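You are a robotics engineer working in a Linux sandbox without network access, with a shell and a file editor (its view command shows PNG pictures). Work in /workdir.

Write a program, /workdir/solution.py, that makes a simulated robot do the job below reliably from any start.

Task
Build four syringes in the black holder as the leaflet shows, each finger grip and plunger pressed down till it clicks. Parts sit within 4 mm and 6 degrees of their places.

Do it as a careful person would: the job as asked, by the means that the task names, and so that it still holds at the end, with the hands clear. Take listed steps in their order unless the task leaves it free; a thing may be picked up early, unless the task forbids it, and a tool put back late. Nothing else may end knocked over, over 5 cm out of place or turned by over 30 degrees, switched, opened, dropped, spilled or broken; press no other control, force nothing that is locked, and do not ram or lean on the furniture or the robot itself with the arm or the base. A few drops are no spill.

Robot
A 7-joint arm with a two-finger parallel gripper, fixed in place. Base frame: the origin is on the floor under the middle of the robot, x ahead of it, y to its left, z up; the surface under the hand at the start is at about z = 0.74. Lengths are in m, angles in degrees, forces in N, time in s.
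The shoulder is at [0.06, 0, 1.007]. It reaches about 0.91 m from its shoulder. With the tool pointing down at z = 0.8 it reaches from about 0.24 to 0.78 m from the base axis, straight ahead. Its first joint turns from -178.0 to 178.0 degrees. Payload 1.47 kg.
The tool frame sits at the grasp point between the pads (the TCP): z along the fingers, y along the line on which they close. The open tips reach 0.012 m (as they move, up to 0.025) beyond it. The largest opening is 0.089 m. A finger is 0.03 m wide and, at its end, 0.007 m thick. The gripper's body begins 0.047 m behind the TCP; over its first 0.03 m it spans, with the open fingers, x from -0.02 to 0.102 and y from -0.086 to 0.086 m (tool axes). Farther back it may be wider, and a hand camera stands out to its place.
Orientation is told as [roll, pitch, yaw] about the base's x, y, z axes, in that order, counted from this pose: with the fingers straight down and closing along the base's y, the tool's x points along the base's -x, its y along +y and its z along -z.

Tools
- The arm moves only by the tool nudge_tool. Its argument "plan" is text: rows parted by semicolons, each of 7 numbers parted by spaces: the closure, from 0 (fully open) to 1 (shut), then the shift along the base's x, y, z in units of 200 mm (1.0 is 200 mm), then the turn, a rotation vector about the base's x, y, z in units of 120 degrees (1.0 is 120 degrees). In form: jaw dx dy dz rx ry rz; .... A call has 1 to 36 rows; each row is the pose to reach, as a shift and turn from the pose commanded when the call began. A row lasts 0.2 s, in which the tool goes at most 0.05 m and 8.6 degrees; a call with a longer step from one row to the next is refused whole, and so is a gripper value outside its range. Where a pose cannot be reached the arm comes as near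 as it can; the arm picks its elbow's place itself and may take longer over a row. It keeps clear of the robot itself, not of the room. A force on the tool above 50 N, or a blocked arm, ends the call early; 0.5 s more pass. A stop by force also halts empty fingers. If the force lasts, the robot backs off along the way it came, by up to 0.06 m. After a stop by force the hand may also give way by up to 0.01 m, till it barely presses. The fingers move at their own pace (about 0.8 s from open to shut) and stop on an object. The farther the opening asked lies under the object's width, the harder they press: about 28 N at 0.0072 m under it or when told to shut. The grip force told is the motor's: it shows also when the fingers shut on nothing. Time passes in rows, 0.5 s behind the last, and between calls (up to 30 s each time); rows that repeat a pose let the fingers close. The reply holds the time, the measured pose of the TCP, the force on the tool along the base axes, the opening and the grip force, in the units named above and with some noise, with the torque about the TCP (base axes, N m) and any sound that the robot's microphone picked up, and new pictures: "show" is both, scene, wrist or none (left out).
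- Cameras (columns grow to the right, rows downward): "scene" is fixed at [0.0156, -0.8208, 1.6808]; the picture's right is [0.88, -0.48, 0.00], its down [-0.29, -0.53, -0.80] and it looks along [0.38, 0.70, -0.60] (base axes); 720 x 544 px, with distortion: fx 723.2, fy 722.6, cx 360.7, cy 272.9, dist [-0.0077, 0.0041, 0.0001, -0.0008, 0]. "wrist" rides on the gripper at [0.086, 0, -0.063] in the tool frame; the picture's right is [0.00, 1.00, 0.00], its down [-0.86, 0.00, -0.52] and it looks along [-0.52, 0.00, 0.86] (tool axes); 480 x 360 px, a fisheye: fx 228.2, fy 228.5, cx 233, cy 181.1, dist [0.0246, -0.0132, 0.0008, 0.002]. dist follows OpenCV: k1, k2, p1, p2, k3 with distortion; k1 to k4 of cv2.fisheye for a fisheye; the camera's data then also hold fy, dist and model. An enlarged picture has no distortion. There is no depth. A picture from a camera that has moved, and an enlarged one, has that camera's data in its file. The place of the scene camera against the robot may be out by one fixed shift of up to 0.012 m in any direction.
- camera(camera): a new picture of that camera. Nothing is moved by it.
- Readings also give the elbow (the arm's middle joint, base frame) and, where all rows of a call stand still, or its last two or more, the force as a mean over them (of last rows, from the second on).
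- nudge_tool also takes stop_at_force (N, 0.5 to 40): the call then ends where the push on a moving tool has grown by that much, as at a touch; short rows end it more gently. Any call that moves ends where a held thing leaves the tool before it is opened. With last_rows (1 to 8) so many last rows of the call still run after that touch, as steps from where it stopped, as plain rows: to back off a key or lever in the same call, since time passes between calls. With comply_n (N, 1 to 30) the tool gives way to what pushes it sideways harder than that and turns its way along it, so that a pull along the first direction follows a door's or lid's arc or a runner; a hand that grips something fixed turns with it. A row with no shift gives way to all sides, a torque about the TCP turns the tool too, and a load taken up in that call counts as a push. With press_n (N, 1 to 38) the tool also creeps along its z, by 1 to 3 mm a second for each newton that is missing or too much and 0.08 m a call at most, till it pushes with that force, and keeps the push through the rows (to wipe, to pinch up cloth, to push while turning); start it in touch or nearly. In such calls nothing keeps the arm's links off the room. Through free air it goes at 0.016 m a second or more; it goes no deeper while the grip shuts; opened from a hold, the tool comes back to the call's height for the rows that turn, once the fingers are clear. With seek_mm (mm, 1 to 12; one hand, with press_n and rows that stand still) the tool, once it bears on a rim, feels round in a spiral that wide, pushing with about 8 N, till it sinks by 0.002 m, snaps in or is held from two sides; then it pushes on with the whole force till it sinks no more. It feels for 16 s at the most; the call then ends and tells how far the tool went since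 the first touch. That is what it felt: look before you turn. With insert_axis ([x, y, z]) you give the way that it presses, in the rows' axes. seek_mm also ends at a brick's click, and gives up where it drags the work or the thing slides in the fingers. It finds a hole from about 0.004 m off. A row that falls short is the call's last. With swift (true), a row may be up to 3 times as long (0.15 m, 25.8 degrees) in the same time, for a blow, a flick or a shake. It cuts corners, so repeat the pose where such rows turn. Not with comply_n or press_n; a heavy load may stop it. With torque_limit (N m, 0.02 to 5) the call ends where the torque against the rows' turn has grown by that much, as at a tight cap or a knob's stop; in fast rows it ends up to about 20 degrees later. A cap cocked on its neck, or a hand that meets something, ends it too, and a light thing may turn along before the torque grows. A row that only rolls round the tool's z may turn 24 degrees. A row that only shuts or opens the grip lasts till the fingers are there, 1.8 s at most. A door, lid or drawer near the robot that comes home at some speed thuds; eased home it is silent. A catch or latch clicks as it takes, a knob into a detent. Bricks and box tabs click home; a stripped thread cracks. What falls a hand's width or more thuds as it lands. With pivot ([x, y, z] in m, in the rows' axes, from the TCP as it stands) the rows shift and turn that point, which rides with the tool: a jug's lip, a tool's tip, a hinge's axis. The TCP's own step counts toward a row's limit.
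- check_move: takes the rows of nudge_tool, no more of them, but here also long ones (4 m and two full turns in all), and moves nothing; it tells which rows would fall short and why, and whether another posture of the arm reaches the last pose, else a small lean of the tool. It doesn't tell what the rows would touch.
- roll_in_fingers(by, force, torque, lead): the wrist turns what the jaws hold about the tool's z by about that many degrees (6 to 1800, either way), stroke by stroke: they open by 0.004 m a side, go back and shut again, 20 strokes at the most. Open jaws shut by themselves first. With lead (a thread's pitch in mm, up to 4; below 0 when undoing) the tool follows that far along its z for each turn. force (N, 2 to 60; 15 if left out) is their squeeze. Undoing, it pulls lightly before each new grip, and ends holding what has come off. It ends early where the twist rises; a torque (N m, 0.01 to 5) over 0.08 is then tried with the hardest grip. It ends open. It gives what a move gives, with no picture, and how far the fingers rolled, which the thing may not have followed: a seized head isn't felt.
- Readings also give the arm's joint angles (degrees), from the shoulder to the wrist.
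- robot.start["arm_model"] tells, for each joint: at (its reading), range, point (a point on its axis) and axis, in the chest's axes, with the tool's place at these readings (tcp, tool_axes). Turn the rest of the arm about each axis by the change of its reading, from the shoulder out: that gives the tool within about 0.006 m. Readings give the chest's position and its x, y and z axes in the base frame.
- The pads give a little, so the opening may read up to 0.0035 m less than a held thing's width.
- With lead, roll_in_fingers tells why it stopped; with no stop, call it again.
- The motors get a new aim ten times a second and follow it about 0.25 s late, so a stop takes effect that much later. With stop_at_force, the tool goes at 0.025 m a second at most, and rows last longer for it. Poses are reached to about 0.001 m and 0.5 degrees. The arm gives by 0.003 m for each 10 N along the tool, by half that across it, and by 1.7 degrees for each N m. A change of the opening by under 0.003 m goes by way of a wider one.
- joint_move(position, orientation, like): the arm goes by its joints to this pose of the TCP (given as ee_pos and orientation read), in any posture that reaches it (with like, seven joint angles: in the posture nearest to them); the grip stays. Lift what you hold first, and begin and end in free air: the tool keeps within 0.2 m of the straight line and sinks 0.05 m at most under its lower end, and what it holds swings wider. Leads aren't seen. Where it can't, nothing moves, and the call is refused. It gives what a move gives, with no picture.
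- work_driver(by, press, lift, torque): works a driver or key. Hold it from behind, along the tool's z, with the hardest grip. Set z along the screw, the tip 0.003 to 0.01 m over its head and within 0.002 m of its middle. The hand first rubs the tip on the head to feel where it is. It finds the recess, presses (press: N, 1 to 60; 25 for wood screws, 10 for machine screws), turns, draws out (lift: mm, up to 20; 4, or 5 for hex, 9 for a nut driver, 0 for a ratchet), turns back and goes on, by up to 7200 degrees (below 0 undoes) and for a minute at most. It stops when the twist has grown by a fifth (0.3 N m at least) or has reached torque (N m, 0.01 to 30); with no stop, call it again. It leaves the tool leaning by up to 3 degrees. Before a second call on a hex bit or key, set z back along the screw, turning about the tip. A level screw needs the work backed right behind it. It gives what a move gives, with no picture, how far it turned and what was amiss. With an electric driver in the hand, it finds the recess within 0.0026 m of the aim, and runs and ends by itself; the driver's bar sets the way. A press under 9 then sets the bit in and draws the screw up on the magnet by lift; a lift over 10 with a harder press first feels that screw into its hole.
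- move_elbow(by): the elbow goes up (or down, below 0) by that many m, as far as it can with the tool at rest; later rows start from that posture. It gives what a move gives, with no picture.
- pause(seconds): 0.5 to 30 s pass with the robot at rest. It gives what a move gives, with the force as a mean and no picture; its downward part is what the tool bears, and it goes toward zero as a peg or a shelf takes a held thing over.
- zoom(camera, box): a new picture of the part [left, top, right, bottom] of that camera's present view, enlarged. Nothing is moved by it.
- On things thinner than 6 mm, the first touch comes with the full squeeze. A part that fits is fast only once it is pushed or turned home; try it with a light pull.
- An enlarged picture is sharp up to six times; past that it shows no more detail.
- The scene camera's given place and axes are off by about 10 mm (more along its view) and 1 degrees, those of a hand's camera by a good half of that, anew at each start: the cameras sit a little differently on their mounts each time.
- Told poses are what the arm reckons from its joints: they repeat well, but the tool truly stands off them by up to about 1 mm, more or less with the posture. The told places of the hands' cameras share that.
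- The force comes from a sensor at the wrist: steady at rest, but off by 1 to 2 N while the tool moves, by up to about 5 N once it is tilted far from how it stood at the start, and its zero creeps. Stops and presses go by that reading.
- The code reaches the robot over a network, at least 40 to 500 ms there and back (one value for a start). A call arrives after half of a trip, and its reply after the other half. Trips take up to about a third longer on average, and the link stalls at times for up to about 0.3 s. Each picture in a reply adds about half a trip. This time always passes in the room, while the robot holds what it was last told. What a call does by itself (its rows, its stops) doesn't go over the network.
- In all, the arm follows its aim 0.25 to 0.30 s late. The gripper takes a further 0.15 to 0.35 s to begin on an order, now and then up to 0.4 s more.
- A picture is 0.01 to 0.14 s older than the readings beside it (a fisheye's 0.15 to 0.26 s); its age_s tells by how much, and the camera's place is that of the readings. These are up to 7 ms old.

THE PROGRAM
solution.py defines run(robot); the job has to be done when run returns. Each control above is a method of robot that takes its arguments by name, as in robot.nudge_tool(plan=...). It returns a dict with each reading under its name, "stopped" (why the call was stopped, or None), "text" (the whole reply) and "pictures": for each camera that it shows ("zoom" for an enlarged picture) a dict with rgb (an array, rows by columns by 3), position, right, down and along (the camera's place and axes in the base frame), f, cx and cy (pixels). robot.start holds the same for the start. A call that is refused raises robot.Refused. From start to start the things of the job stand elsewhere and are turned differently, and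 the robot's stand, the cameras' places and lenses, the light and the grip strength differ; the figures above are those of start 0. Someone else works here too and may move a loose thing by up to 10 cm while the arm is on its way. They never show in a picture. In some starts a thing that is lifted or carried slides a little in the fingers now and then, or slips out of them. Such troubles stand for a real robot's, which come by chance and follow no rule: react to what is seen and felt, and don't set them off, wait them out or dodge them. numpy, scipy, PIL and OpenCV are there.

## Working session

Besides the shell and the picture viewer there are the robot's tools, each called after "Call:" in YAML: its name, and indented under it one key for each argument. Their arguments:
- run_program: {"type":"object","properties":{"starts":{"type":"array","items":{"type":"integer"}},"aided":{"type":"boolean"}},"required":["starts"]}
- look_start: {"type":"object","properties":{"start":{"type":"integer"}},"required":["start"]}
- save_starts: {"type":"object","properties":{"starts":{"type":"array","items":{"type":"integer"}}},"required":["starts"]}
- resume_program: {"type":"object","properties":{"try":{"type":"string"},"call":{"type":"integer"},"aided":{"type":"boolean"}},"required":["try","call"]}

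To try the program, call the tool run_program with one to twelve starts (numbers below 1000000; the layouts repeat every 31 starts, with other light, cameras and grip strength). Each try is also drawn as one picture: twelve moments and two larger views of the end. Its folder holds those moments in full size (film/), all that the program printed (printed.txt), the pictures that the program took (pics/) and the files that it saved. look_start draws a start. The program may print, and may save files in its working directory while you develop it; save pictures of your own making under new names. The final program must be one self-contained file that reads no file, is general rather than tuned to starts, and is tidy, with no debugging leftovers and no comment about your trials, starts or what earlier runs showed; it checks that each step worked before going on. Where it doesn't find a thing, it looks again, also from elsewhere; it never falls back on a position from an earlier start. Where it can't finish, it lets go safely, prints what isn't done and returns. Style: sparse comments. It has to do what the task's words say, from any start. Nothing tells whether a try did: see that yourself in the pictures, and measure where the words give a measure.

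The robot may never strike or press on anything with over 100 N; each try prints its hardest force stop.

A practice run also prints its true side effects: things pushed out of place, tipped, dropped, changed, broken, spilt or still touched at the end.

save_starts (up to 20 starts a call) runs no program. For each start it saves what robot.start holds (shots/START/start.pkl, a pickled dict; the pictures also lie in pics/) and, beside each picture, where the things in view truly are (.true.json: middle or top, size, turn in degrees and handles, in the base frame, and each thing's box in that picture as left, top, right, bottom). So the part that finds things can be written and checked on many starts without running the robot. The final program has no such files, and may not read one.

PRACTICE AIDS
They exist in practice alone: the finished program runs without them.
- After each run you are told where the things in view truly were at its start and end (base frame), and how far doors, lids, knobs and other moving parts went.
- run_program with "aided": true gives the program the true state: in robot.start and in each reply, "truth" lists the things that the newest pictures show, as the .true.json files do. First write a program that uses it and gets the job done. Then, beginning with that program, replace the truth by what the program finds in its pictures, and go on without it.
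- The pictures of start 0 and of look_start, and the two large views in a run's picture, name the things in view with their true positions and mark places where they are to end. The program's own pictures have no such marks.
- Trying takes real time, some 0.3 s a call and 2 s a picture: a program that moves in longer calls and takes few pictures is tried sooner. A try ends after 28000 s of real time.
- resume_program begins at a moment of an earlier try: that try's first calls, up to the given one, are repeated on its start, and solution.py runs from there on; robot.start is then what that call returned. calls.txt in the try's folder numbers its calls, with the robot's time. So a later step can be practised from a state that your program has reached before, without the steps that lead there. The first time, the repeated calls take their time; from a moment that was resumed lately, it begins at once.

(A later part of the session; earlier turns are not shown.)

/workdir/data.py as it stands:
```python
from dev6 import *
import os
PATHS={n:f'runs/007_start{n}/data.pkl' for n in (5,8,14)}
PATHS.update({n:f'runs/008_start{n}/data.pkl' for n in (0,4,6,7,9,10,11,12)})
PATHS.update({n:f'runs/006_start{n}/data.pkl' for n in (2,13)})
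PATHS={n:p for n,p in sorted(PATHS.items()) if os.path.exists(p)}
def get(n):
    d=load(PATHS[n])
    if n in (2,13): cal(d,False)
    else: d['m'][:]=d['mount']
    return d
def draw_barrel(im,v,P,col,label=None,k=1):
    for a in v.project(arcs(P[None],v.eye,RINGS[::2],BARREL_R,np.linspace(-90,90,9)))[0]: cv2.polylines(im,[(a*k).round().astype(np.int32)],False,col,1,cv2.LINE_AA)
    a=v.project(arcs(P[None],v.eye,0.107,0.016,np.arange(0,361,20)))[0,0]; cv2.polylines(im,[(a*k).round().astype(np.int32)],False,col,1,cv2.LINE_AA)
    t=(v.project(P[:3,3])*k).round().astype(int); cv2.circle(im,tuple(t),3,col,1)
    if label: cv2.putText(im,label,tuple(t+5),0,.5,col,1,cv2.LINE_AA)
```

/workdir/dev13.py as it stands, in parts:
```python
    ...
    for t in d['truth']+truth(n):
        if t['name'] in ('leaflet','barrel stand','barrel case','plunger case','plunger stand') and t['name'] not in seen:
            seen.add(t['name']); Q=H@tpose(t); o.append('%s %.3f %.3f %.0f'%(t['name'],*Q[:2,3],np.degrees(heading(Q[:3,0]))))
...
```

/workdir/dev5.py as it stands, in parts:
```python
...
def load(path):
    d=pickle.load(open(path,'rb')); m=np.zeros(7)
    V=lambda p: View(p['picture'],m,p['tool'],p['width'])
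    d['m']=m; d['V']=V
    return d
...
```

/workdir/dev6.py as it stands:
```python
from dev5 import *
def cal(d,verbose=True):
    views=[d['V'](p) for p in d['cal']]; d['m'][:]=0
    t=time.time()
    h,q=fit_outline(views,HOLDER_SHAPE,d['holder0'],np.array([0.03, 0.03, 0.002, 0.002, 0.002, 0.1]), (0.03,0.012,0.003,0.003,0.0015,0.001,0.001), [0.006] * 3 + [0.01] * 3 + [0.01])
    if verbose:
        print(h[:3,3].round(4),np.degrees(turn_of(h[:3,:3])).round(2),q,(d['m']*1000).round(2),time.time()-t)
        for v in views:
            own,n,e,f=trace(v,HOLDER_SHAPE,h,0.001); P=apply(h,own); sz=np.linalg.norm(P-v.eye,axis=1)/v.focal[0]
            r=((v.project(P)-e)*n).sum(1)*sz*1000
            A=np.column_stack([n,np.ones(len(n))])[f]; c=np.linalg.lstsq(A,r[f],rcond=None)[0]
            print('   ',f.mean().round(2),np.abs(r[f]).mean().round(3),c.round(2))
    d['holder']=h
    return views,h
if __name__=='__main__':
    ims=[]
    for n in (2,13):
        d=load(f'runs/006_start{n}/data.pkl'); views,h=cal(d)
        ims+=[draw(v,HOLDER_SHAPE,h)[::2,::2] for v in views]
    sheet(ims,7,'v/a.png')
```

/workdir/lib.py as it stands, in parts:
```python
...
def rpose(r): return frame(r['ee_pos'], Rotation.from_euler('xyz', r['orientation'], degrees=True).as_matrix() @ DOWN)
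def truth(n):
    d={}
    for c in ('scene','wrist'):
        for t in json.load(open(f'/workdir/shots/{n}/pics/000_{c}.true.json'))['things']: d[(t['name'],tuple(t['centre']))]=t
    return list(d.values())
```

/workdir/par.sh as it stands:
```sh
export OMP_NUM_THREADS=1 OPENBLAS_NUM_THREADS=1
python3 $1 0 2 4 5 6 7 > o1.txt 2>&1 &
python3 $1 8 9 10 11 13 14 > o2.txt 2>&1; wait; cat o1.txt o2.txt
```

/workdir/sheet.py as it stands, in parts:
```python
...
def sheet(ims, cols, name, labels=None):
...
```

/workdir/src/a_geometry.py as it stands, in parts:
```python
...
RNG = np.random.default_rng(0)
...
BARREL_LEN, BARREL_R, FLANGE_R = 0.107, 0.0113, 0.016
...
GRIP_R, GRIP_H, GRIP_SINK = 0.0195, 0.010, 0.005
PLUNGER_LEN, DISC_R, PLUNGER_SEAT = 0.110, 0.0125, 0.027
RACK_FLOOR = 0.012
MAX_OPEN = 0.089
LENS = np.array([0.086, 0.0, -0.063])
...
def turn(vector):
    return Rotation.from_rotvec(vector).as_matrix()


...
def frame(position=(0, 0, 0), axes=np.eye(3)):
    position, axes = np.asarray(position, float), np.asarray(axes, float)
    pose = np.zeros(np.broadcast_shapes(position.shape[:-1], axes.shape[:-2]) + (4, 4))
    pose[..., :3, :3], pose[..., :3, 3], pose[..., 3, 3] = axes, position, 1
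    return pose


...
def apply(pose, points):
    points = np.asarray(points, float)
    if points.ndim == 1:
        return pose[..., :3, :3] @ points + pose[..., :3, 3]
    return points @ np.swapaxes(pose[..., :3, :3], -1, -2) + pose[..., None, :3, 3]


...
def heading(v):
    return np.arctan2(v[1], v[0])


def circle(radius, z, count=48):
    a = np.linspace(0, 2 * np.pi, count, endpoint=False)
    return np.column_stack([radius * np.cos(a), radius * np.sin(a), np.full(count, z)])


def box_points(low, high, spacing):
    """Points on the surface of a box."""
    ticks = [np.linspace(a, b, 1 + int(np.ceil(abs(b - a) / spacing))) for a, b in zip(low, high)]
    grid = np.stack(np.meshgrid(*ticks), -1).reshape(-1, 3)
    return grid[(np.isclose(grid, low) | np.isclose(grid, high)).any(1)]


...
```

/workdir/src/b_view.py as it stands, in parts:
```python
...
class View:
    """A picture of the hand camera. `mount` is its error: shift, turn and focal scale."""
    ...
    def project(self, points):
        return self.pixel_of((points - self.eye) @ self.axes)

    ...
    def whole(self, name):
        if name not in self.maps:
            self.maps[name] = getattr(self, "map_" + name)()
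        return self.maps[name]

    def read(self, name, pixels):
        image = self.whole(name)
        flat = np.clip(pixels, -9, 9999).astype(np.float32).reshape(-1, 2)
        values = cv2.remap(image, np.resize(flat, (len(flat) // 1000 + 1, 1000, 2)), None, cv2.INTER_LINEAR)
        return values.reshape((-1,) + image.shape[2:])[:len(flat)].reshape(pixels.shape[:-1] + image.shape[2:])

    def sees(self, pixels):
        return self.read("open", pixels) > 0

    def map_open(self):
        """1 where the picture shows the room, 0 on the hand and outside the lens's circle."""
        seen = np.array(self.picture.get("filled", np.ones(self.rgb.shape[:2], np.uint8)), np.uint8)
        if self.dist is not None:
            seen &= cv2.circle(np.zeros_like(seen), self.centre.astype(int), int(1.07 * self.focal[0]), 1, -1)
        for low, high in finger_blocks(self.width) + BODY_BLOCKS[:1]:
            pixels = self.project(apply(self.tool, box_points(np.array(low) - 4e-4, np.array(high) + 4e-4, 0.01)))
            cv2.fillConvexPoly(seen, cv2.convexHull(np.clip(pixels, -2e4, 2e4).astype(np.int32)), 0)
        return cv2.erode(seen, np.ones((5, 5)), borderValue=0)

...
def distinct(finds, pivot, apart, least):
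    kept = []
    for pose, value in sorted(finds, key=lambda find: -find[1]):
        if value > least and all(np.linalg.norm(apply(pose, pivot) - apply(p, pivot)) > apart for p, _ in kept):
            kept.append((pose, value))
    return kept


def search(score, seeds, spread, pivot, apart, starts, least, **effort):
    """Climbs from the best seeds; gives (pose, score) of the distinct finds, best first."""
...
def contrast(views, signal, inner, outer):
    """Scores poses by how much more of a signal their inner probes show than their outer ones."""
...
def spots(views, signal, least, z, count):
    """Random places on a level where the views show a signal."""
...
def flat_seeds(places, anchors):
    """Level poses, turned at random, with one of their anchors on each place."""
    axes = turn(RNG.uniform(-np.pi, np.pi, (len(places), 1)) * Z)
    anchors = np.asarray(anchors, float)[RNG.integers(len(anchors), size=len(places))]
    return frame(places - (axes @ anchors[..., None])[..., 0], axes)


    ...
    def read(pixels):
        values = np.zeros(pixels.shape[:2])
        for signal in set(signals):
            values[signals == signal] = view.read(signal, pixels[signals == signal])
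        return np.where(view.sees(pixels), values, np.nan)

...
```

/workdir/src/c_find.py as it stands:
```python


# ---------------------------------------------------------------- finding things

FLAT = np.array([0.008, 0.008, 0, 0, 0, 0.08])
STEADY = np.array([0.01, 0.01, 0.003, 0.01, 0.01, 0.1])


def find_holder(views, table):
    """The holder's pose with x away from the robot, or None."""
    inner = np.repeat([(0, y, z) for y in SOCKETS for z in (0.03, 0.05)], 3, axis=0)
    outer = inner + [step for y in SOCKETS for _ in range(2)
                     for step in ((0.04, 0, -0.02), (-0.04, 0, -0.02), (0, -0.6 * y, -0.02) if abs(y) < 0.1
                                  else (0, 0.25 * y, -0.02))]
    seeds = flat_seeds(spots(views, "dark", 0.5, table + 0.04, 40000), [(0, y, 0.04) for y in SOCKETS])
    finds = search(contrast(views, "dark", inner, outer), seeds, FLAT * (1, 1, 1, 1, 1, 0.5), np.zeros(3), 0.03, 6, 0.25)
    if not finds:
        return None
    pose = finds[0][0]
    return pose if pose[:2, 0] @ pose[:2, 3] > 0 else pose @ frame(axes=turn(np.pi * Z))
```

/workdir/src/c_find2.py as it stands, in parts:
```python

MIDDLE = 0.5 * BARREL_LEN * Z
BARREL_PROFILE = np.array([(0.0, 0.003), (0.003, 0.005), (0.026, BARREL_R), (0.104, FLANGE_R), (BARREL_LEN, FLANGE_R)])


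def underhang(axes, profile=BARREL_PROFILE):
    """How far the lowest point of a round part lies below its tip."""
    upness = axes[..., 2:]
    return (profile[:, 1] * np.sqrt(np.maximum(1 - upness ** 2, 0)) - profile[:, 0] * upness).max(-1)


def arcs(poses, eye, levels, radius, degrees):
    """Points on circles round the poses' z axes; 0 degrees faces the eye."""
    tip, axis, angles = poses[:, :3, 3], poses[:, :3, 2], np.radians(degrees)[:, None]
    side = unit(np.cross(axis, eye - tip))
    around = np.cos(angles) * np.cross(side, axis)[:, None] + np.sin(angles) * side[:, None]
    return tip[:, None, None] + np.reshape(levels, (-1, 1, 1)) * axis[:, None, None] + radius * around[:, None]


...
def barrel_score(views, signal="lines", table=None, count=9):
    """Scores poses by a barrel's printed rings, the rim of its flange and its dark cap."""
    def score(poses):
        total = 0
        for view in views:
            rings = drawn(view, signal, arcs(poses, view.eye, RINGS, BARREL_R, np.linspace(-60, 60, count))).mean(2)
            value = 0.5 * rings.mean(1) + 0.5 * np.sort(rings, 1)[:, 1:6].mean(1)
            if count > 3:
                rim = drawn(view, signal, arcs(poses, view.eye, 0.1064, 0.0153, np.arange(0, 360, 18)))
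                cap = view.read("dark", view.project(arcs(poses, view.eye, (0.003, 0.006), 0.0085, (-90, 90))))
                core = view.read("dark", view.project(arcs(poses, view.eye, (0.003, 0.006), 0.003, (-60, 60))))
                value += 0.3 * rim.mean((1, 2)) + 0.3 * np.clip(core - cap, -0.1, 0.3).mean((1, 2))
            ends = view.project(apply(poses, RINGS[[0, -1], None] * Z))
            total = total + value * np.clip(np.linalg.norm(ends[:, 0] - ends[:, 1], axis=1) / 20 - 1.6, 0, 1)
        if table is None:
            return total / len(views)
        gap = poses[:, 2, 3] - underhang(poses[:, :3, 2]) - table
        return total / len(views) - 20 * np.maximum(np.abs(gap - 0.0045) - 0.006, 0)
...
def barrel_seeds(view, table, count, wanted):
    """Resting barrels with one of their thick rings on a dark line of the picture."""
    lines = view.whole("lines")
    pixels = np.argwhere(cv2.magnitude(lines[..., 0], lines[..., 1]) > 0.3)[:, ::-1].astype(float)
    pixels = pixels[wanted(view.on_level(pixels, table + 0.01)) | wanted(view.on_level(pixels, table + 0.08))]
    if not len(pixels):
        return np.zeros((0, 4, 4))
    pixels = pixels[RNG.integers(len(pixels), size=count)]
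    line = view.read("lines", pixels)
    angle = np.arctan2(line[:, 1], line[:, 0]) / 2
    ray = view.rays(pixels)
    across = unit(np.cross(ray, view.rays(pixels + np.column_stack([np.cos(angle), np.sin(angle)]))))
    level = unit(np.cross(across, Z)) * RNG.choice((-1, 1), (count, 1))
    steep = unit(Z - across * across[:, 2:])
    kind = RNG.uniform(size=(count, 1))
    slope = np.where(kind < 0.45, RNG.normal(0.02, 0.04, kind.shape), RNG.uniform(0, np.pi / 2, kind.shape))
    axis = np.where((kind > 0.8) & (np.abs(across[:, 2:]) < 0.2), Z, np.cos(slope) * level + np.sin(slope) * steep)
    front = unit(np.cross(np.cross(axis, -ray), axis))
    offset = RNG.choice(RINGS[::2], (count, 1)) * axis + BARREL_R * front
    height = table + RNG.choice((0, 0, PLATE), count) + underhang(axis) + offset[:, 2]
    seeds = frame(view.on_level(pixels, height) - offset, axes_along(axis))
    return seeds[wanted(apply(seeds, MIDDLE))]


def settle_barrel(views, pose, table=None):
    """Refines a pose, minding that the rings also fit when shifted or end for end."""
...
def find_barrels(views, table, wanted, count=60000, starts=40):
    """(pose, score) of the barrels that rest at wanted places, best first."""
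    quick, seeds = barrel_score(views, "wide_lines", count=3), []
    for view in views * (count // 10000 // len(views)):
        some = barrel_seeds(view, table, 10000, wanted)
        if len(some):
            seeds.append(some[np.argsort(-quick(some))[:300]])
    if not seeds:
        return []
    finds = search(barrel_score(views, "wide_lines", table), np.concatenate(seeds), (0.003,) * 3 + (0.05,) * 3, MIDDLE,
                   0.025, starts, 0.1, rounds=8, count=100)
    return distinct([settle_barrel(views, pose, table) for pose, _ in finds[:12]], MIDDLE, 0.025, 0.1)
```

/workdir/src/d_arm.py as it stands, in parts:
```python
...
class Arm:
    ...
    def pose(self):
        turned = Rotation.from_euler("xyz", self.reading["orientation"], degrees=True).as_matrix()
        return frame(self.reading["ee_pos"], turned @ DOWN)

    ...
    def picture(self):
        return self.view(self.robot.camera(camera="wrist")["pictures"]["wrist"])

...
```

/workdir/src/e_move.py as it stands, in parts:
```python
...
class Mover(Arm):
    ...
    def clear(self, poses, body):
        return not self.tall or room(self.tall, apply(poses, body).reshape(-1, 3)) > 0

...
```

View /workdir/v/a.png

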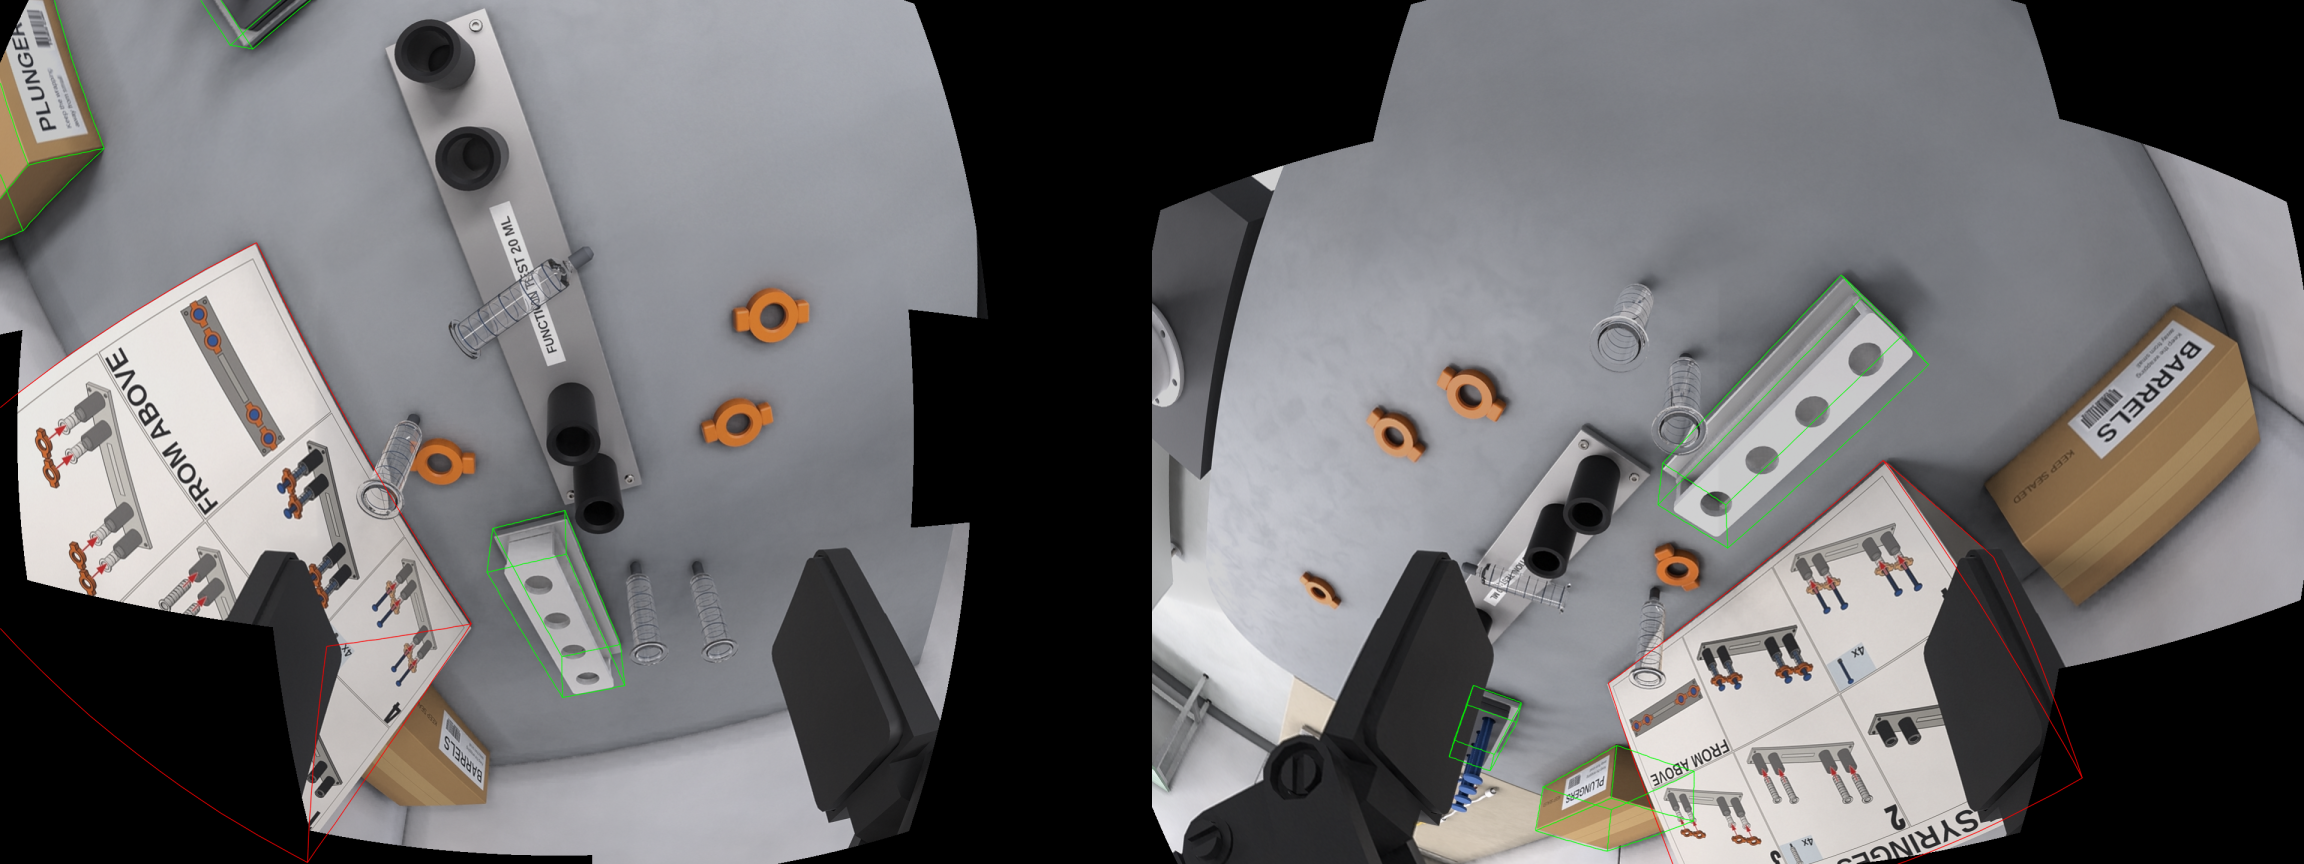

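```bash
cd /workdir && cat src/c_find.py src/c_find2.py > t.py && mv t.py src/c_find.py && rm src/c_find2.py && python3 - <<'EOF'
p='/workdir/src/c_find.py'; s=open(p).read()
old=s[s.index("MIDDLE = 0.5"):s.index("def underhang")]
new='''def scatter(holder, low, high, turns, count):
    """Random level poses in a stretch of the table, given in the holder's frame."""
    places = np.column_stack([RNG.uniform(low, high, (count, 2)), np.zeros(count)])
    return holder @ frame(places, turn(RNG.uniform(-turns, turns, (count, 1)) * Z))


def find_leaflet(views, holder):
    """The frame in the middle of the leaflet's lower edge, x towards its back."""
    def on_board(points):
        return np.array([(up * LEAFLET_LEAN[0], y, up * LEAFLET_LEAN[2]) for y, up in points])
    along, up = np.linspace(-0.19, 0.19, 12), np.linspace(0.02, 0.16, 5)
    inner, outer = (on_board([(y, step) for y in along] + [(side * (0.21 - step), u) for side in (-1, 1) for u in up])
                    for step in (0.01, -0.01))
    seeds = scatter(holder, (0.03, -0.25), (0.33, 0.3), 0.6, 20000)
    return search(contrast(views, "pale", inner, outer), seeds, FLAT * (1, 1, 1, 1, 1, 0.5), 0 * Z, 0.05, 5, 0.1)[:1]


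def find_stand(views, holder):
    holes = np.array([(0, y, 0.055) for y in (-0.075, -0.025, 0.025, 0.075)])
    steps = [(x, y, 0) for x in (-0.015, 0.015) for y in (-0.013, 0.013)]
    inner = np.array([hole + step for hole in holes for step in steps] * 2)
    outer = np.vstack([np.repeat(holes, 4, axis=0), inner[:16] * (2.2, 1, 1)])
    seeds = flat_seeds(spots(views, "pale", 0.25, holder[2, 3] + 0.055, 30000), inner)
    return search(contrast(views, "pale", inner, outer), seeds, FLAT * 0.7, 0 * Z, 0.04, 12, 0.12)[:1]


def find_cases(views, holder):
    edge = np.array([(-0.07, y, 0.0) for y in np.linspace(-0.11, 0.11, 6)]
                    + [(x, side * 0.125, 0.0) for x in (-0.05, -0.02, 0.01) for side in (-1, 1)])
    outward = np.where(edge[:, :1] < -0.06, -X, np.sign(edge[:, 1:2]) * Y)
    inner = np.vstack([edge - 0.01 * outward + 0.01 * Z, edge[6:] - 0.01 * outward[6:] + 0.08 * Z])
    outer = np.vstack([edge + 0.01 * outward, edge[6:] + 0.015 * outward[6:] + 0.085 * Z])
    seeds = scatter(holder, (0.2, -0.55), (0.45, 0.65), 0.5, 20000)
    return search(contrast(views, "brown", inner, outer), seeds, FLAT, 0 * Z, 0.24, 6, 0.2)[:2]


def grip_score(views):
    ring = circle(0.015, GRIP_H, 12)
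    wings = np.array([(side * 0.0245, y, GRIP_H) for side in (-1, 1) for y in (-0.002, 0.002)] * 3)
    beside = ring[np.abs(ring[:, 1]) > 0.01]
    inner = np.vstack([ring, beside, wings])
    outer = np.vstack([ring * (0.1, 0.1, 0.7), beside * (1.8, 1.8, 0.5), wings[:8] * (1, 7.5, 0.5), wings[8:] * (1.45, 1, 0.5)])
    return contrast(views, "orange", inner, outer)


def find_grips(views, table, wanted):
    seeds = flat_seeds(spots(views, "orange", 0.6, table + GRIP_H, 20000), circle(0.015, GRIP_H))
    return search(grip_score(views), seeds[wanted(seeds[:, :3, 3])], (0.003, 0.003, 0.001, 0, 0, 0.3), 0 * Z,
                  0.035, 16, 0.15, rounds=8, count=100)


'''
s=s.replace(old,new)
s=s.replace("def underhang(axes, profile=BARREL_PROFILE):","def underhang(axes, profile):").replace("underhang(poses[:, :3, 2])","underhang(poses[:, :3, 2], BARREL_PROFILE)").replace("underhang(axis)","underhang(axis, BARREL_PROFILE)")
old=s[s.index("    return distinct([settle_barrel"):]
new='''    finds = distinct([settle_barrel(views, pose, table) for pose, _ in finds[:14]], MIDDLE, 0.018, 0.15)
    kept = []
    while finds and finds[0][1] > 0.15:
        kept.append(finds.pop(0))
        for view in views:
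            view.erase(apply(kept[-1][0], revolved(BARREL_PROFILE[2:] * (1, 1.1))))
        score = barrel_score(views, "lines", table)
        finds = sorted(((pose, score(pose[None])[0]) for pose, _ in finds), key=lambda find: -find[1])
    for view in views:
        view.maps.clear()
    return kept


def plunger_score(views):
    """Scores poses by a plunger's blue stem and disc."""
    def score(poses):
        total = weight = 0
        for view in views:
            for levels, inside, outside, degrees in ((np.linspace(0.035, 0.085, 5), 0.002, 0.013, (-90, 90)),
                                                     (0.109, 0.008, 0.017, np.linspace(80, 280, 10))):
                inner, outer = (view.project(arcs(poses, view.eye, levels, r, degrees)) for r in (inside, outside))
                seen = view.sees(inner) & view.sees(outer)
                total = total + (seen * np.minimum(view.read("blue", inner) - view.read("blue", outer), 0.6)).sum((1, 2))
                weight = weight + seen.sum((1, 2))
        return total / (weight + 6)
    return score


def find_plungers(views, table, wanted):
    places = spots(views, "blue", 0.5, table + RACK_FLOOR + PLUNGER_LEN, 6000)
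    standing = frame(places - PLUNGER_LEN * Z)
    lying = flat_seeds(spots(views, "blue", 0.5, table + 0.011, 12000), np.outer(np.linspace(0.03, 0.11, 9), X) + 0.002 * Z)
    lying = lying @ frame(axes=turn((np.pi / 2 - 0.035) * Y))
    finds = []
    for seeds, spread in ((standing, (0.004, 0.004, 0, 0, 0, 0)), (lying, (0.004, 0.004, 0.001, 0.02, 0.02, 0.1))):
        finds += search(plunger_score(views), seeds[wanted(apply(seeds, MIDDLE))], spread, MIDDLE, 0.03, 12, 0.15,
                        rounds=8, count=100)
    return distinct(finds, MIDDLE, 0.025, 0.15)
'''
s=s.replace(old,new)
open(p,'w').write(s)
p='/workdir/src/a_geometry.py'; s=open(p).read()
s=s.replace("RACK_FLOOR = 0.012\n","""MIDDLE = 0.5 * BARREL_LEN * Z
BARREL_PROFILE = np.array([(0.0, 0.003), (0.003, 0.005), (0.026, BARREL_R), (0.104, FLANGE_R), (BARREL_LEN, FLANGE_R)])
RACK_FLOOR = 0.012
LEAFLET_LEAN = np.array([0.458, 0.0, 0.889])
""")
s=s.replace("def box_points(",'''def revolved(profile, count=16):
    return np.vstack([circle(radius, level, count) for level, radius in profile])


def box_points(''')
open(p,'w').write(s)
p='/workdir/src/b_view.py'; s=open(p).read()
s=s.replace("    def map_open(self):",'''    def erase(self, points):
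        """Takes the lines of a thing that has been found out of the picture."""
        cv2.fillConvexPoly(self.whole("lines"), cv2.convexHull(self.project(points).astype(np.int32)), (0, 0))

    def map_open(self):''')
open(p,'w').write(s)
EOF
cat > dev14.py <<'EOF'
from dev13 import *
ns=[int(a) for a in sys.argv[1:]] or list(PATHS)
for n in ns:
    d=get(n); H=np.linalg.inv(d['holder']); tr=d['truth']+truth(n)
    def wanted(p):
        q=apply(H,p); return (np.abs(q[:,0]-0.02)<0.4)&(q[:,1]>-0.55)&(q[:,1]<0.66)
    views=[d['V'](w) for w,f in d['survey']]
    def rep(name,F,off=np.zeros(3),dyaw=0,mod=180):
        T=[t for t in tr if name in t['name']]; o=[]
        for P,s in F[:6]:
            c=apply(P,off); e=[np.linalg.norm(c[:2]-t['centre'][:2]) for t in T]; i=int(np.argmin(e))
            o.append('%.2f[%.0fmm %.0f]'%(s,e[i]*1000,(np.degrees(heading(P[:3,0]))-T[i]['yaw']-dyaw+90)%180-90) if e[i]<0.04 else '%.2f(x %.2f %.2f)'%(s,*apply(H,c)[:2]))
        return name[:5]+' '+' '.join(o)
    t0=time.time()
    print(n,rep('leaflet',find_leaflet(views,d['holder']),0.0965*X,90),rep('barrel stand',find_stand(views,d['holder'])),rep('case',find_cases(views,d['holder']),dyaw=90))
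    print('   ',rep('grip',find_grips(views,0.74,wanted)));print('   ',rep('plunger',find_plungers(views,0.74,wanted),MIDDLE),round(time.time()-t0,1))
EOF
sh par.sh dev14.py
```

```text
0 leafl 0.42[9mm -0] barre 0.47[4mm -1] case 0.39[32mm -15] 0.33(x 0.34 0.48)
    grip 0.53[2mm -2] 0.53[0mm 3] 0.50[1mm 1] 0.48[2mm 0]
    plung 0.39[1mm -2] 0.39[9mm 58] 0.36[18mm 18] 0.34(x 0.23 -0.49) 0.33(x 0.21 -0.45) 0.32(x 0.26 -0.52) 3.3
2 leafl 0.47[10mm -0] barre 0.47[4mm 0] case 0.39[29mm -17] 0.37(x 0.38 0.47)
    grip 0.55[1mm 1] 0.54[1mm 3] 0.51[2mm 7] 0.51[2mm 8]
    plung 0.44[6mm 13] 0.43[3mm 73] 0.40(x 0.01 -0.46) 0.40[4mm 33] 0.40(x 0.03 -0.50) 0.38[9mm 53] 2.4
4 leafl 0.46[7mm -0] barre 0.50[4mm -1] case 0.42[35mm -13] 0.35(x 0.34 0.49)
    grip 0.53[3mm 0] 0.53[3mm -1] 0.53[2mm 3] 0.40[4mm 3]
    plung 0.48[4mm -88] 0.42(x 0.25 -0.29) 0.35(x 0.22 -0.27) 0.33(x 0.29 -0.31) 0.30[21mm 77] 0.29[21mm 65] 3.1
5 leafl 0.45[7mm 0] barre 0.48[3mm -1] case 0.35(x 0.34 0.48) 0.29[26mm -17]
    grip 0.54[1mm -4] 0.50[2mm 2] 0.48[1mm -3] 0.35[3mm -1]
    plung 0.46[6mm 86] 0.44[4mm 46] 0.43[4mm 66] 0.42[6mm 26] 0.38(x 0.20 -0.51) 0.37(x 0.18 -0.43) 3.2
6 leafl 0.42[7mm -0] barre 0.50[3mm -0] case 0.42[33mm -13] 0.33(x 0.34 0.48)
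    grip 0.53[2mm -0] 0.50[2mm -4] 0.50[2mm 1] 0.43[2mm 2]
    plung 0.42[4mm 62] 0.41[27mm -67] 0.39(x 0.28 -0.50) 0.36[18mm 27] 0.33[7mm 22] 0.30(x 0.30 -0.52) 3.4
7 leafl 0.42[6mm -0] barre 0.48[5mm -0] case 0.33(x 0.36 0.47) 0.27(x 0.37 -0.52)
    grip 0.53[3mm -1] 0.48[3mm -0] 0.46[3mm -4] 0.39[3mm 1]
    plung 0.42[9mm 82] 0.41[6mm 62] 0.34[5mm 42] 0.34[27mm -43] 0.33[10mm 22] 0.31[11mm 75] 3.3
8 leafl 0.41[12mm 0] barre 0.49[4mm 1] case 0.42(x 0.39 -0.36) 0.38(x 0.34 0.48)
    grip 0.55[1mm 5] 0.54[1mm -6] 0.51[1mm -4] 0.47[1mm -1]
    plung 0.46[1mm 55] 0.46[4mm 75] 0.46[4mm 35] 0.44(x 0.16 -0.54) 0.43(x 0.16 -0.46) 0.42(x 0.17 -0.40) 3.1
9 leafl 0.42[6mm -1] barre 0.48[3mm -2] case 0.34(x 0.34 0.49) 0.30[13mm -1]
    grip 0.55[4mm 5] 0.55[3mm 2] 0.51[2mm 1] 0.36[3mm -2]
    plung 0.46[2mm 58] 0.46[5mm 78] 0.44[6mm 18] 0.43[3mm 38] 0.32(x 0.15 -0.38) 0.32(x 0.17 -0.48) 3.1
10 leafl 0.42[9mm 0] barre 0.49[7mm -1] case 0.42[32mm -14] 0.32(x 0.38 0.47)
    grip 0.53[1mm 6] 0.52[3mm 0] 0.49[1mm 3] 0.46[3mm -2]
    plung 0.46[4mm 55] 0.46[3mm 75] 0.46[3mm -85] 0.45[4mm 35] 0.44(x 0.08 -0.55) 0.43(x 0.07 -0.48) 3.1
11 leafl 0.44[8mm -0] barre 0.49[4mm -1] case 0.38(x 0.34 0.48) 0.26[26mm -15]
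    grip 0.55[1mm -1] 0.48[2mm -3] 0.48[5mm 4] 0.46[3mm -0]
    plung 0.41[9mm -87] 0.39(x 0.13 -0.53) 0.39[7mm 70] 0.37[20mm 2] 0.37[3mm 10] 0.37[1mm 30] 3.1
13 leafl 0.46[10mm -0] barre 0.50[5mm 1] case 0.37(x 0.38 0.47) 0.32(x 0.40 -0.36)
    grip 0.52[2mm 0] 0.48[1mm -3] 0.47[1mm 4] 0.46[4mm 3]
    plung 0.49[4mm 67] 0.48[5mm 87] 0.45[2mm 47] 0.42[1mm 27] 0.37[24mm -64] 0.37[14mm -81] 3.4
14 leafl 0.45[7mm -1] barre 0.49[5mm -1] case 0.35[31mm -16] 0.35(x 0.34 0.48)
    grip 0.56[2mm -1] 0.52[3mm -1] 0.52[4mm 6] 0.46[3mm -7]
    plung 0.46[4mm -68] 0.38[17mm -26] 0.36[30mm -62] 0.33[8mm 84] 0.30(x 0.24 -0.45) 0.25[12mm 52] 3.3
```

```bash
cd /workdir
cat > dev15.py <<'EOF'
from data import *
L=pickle.load(open('runs/005_start0/log.pkl','rb'))
m=get(0)['m']
V=[];last=None
for i,l in enumerate(L):
    r=l[2] if len(l)>2 else l[1]
    if not isinstance(r,dict): continue
    if 'ee_pos' in r: last=r
    for k,p in r.get('pictures',{}).items():
        if k=='zoom' and np.linalg.norm(np.array(p['position'])-last['ee_pos'])<0.2:
            V.append((i,View(p,m,rpose(last),last['width']),r.get('truth')))
if __name__=='__main__':
    for i,v,t in V: print(i,v.tool[:3,3].round(4),v.width,round(v.focal[0]))
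    sheet([cv2.resize(v.rgb,(320,320),interpolation=cv2.INTER_AREA) for i,v,t in V],6,'v/a.png',[i for i,v,t in V])
EOF
python3 dev15.py
```

```text
Traceback (most recent call last):
  File "/workdir/dev15.py", line 6, in <module>
    r=l[2] if len(l)>2 else l[1]
      ~^^^
KeyError: 2
```

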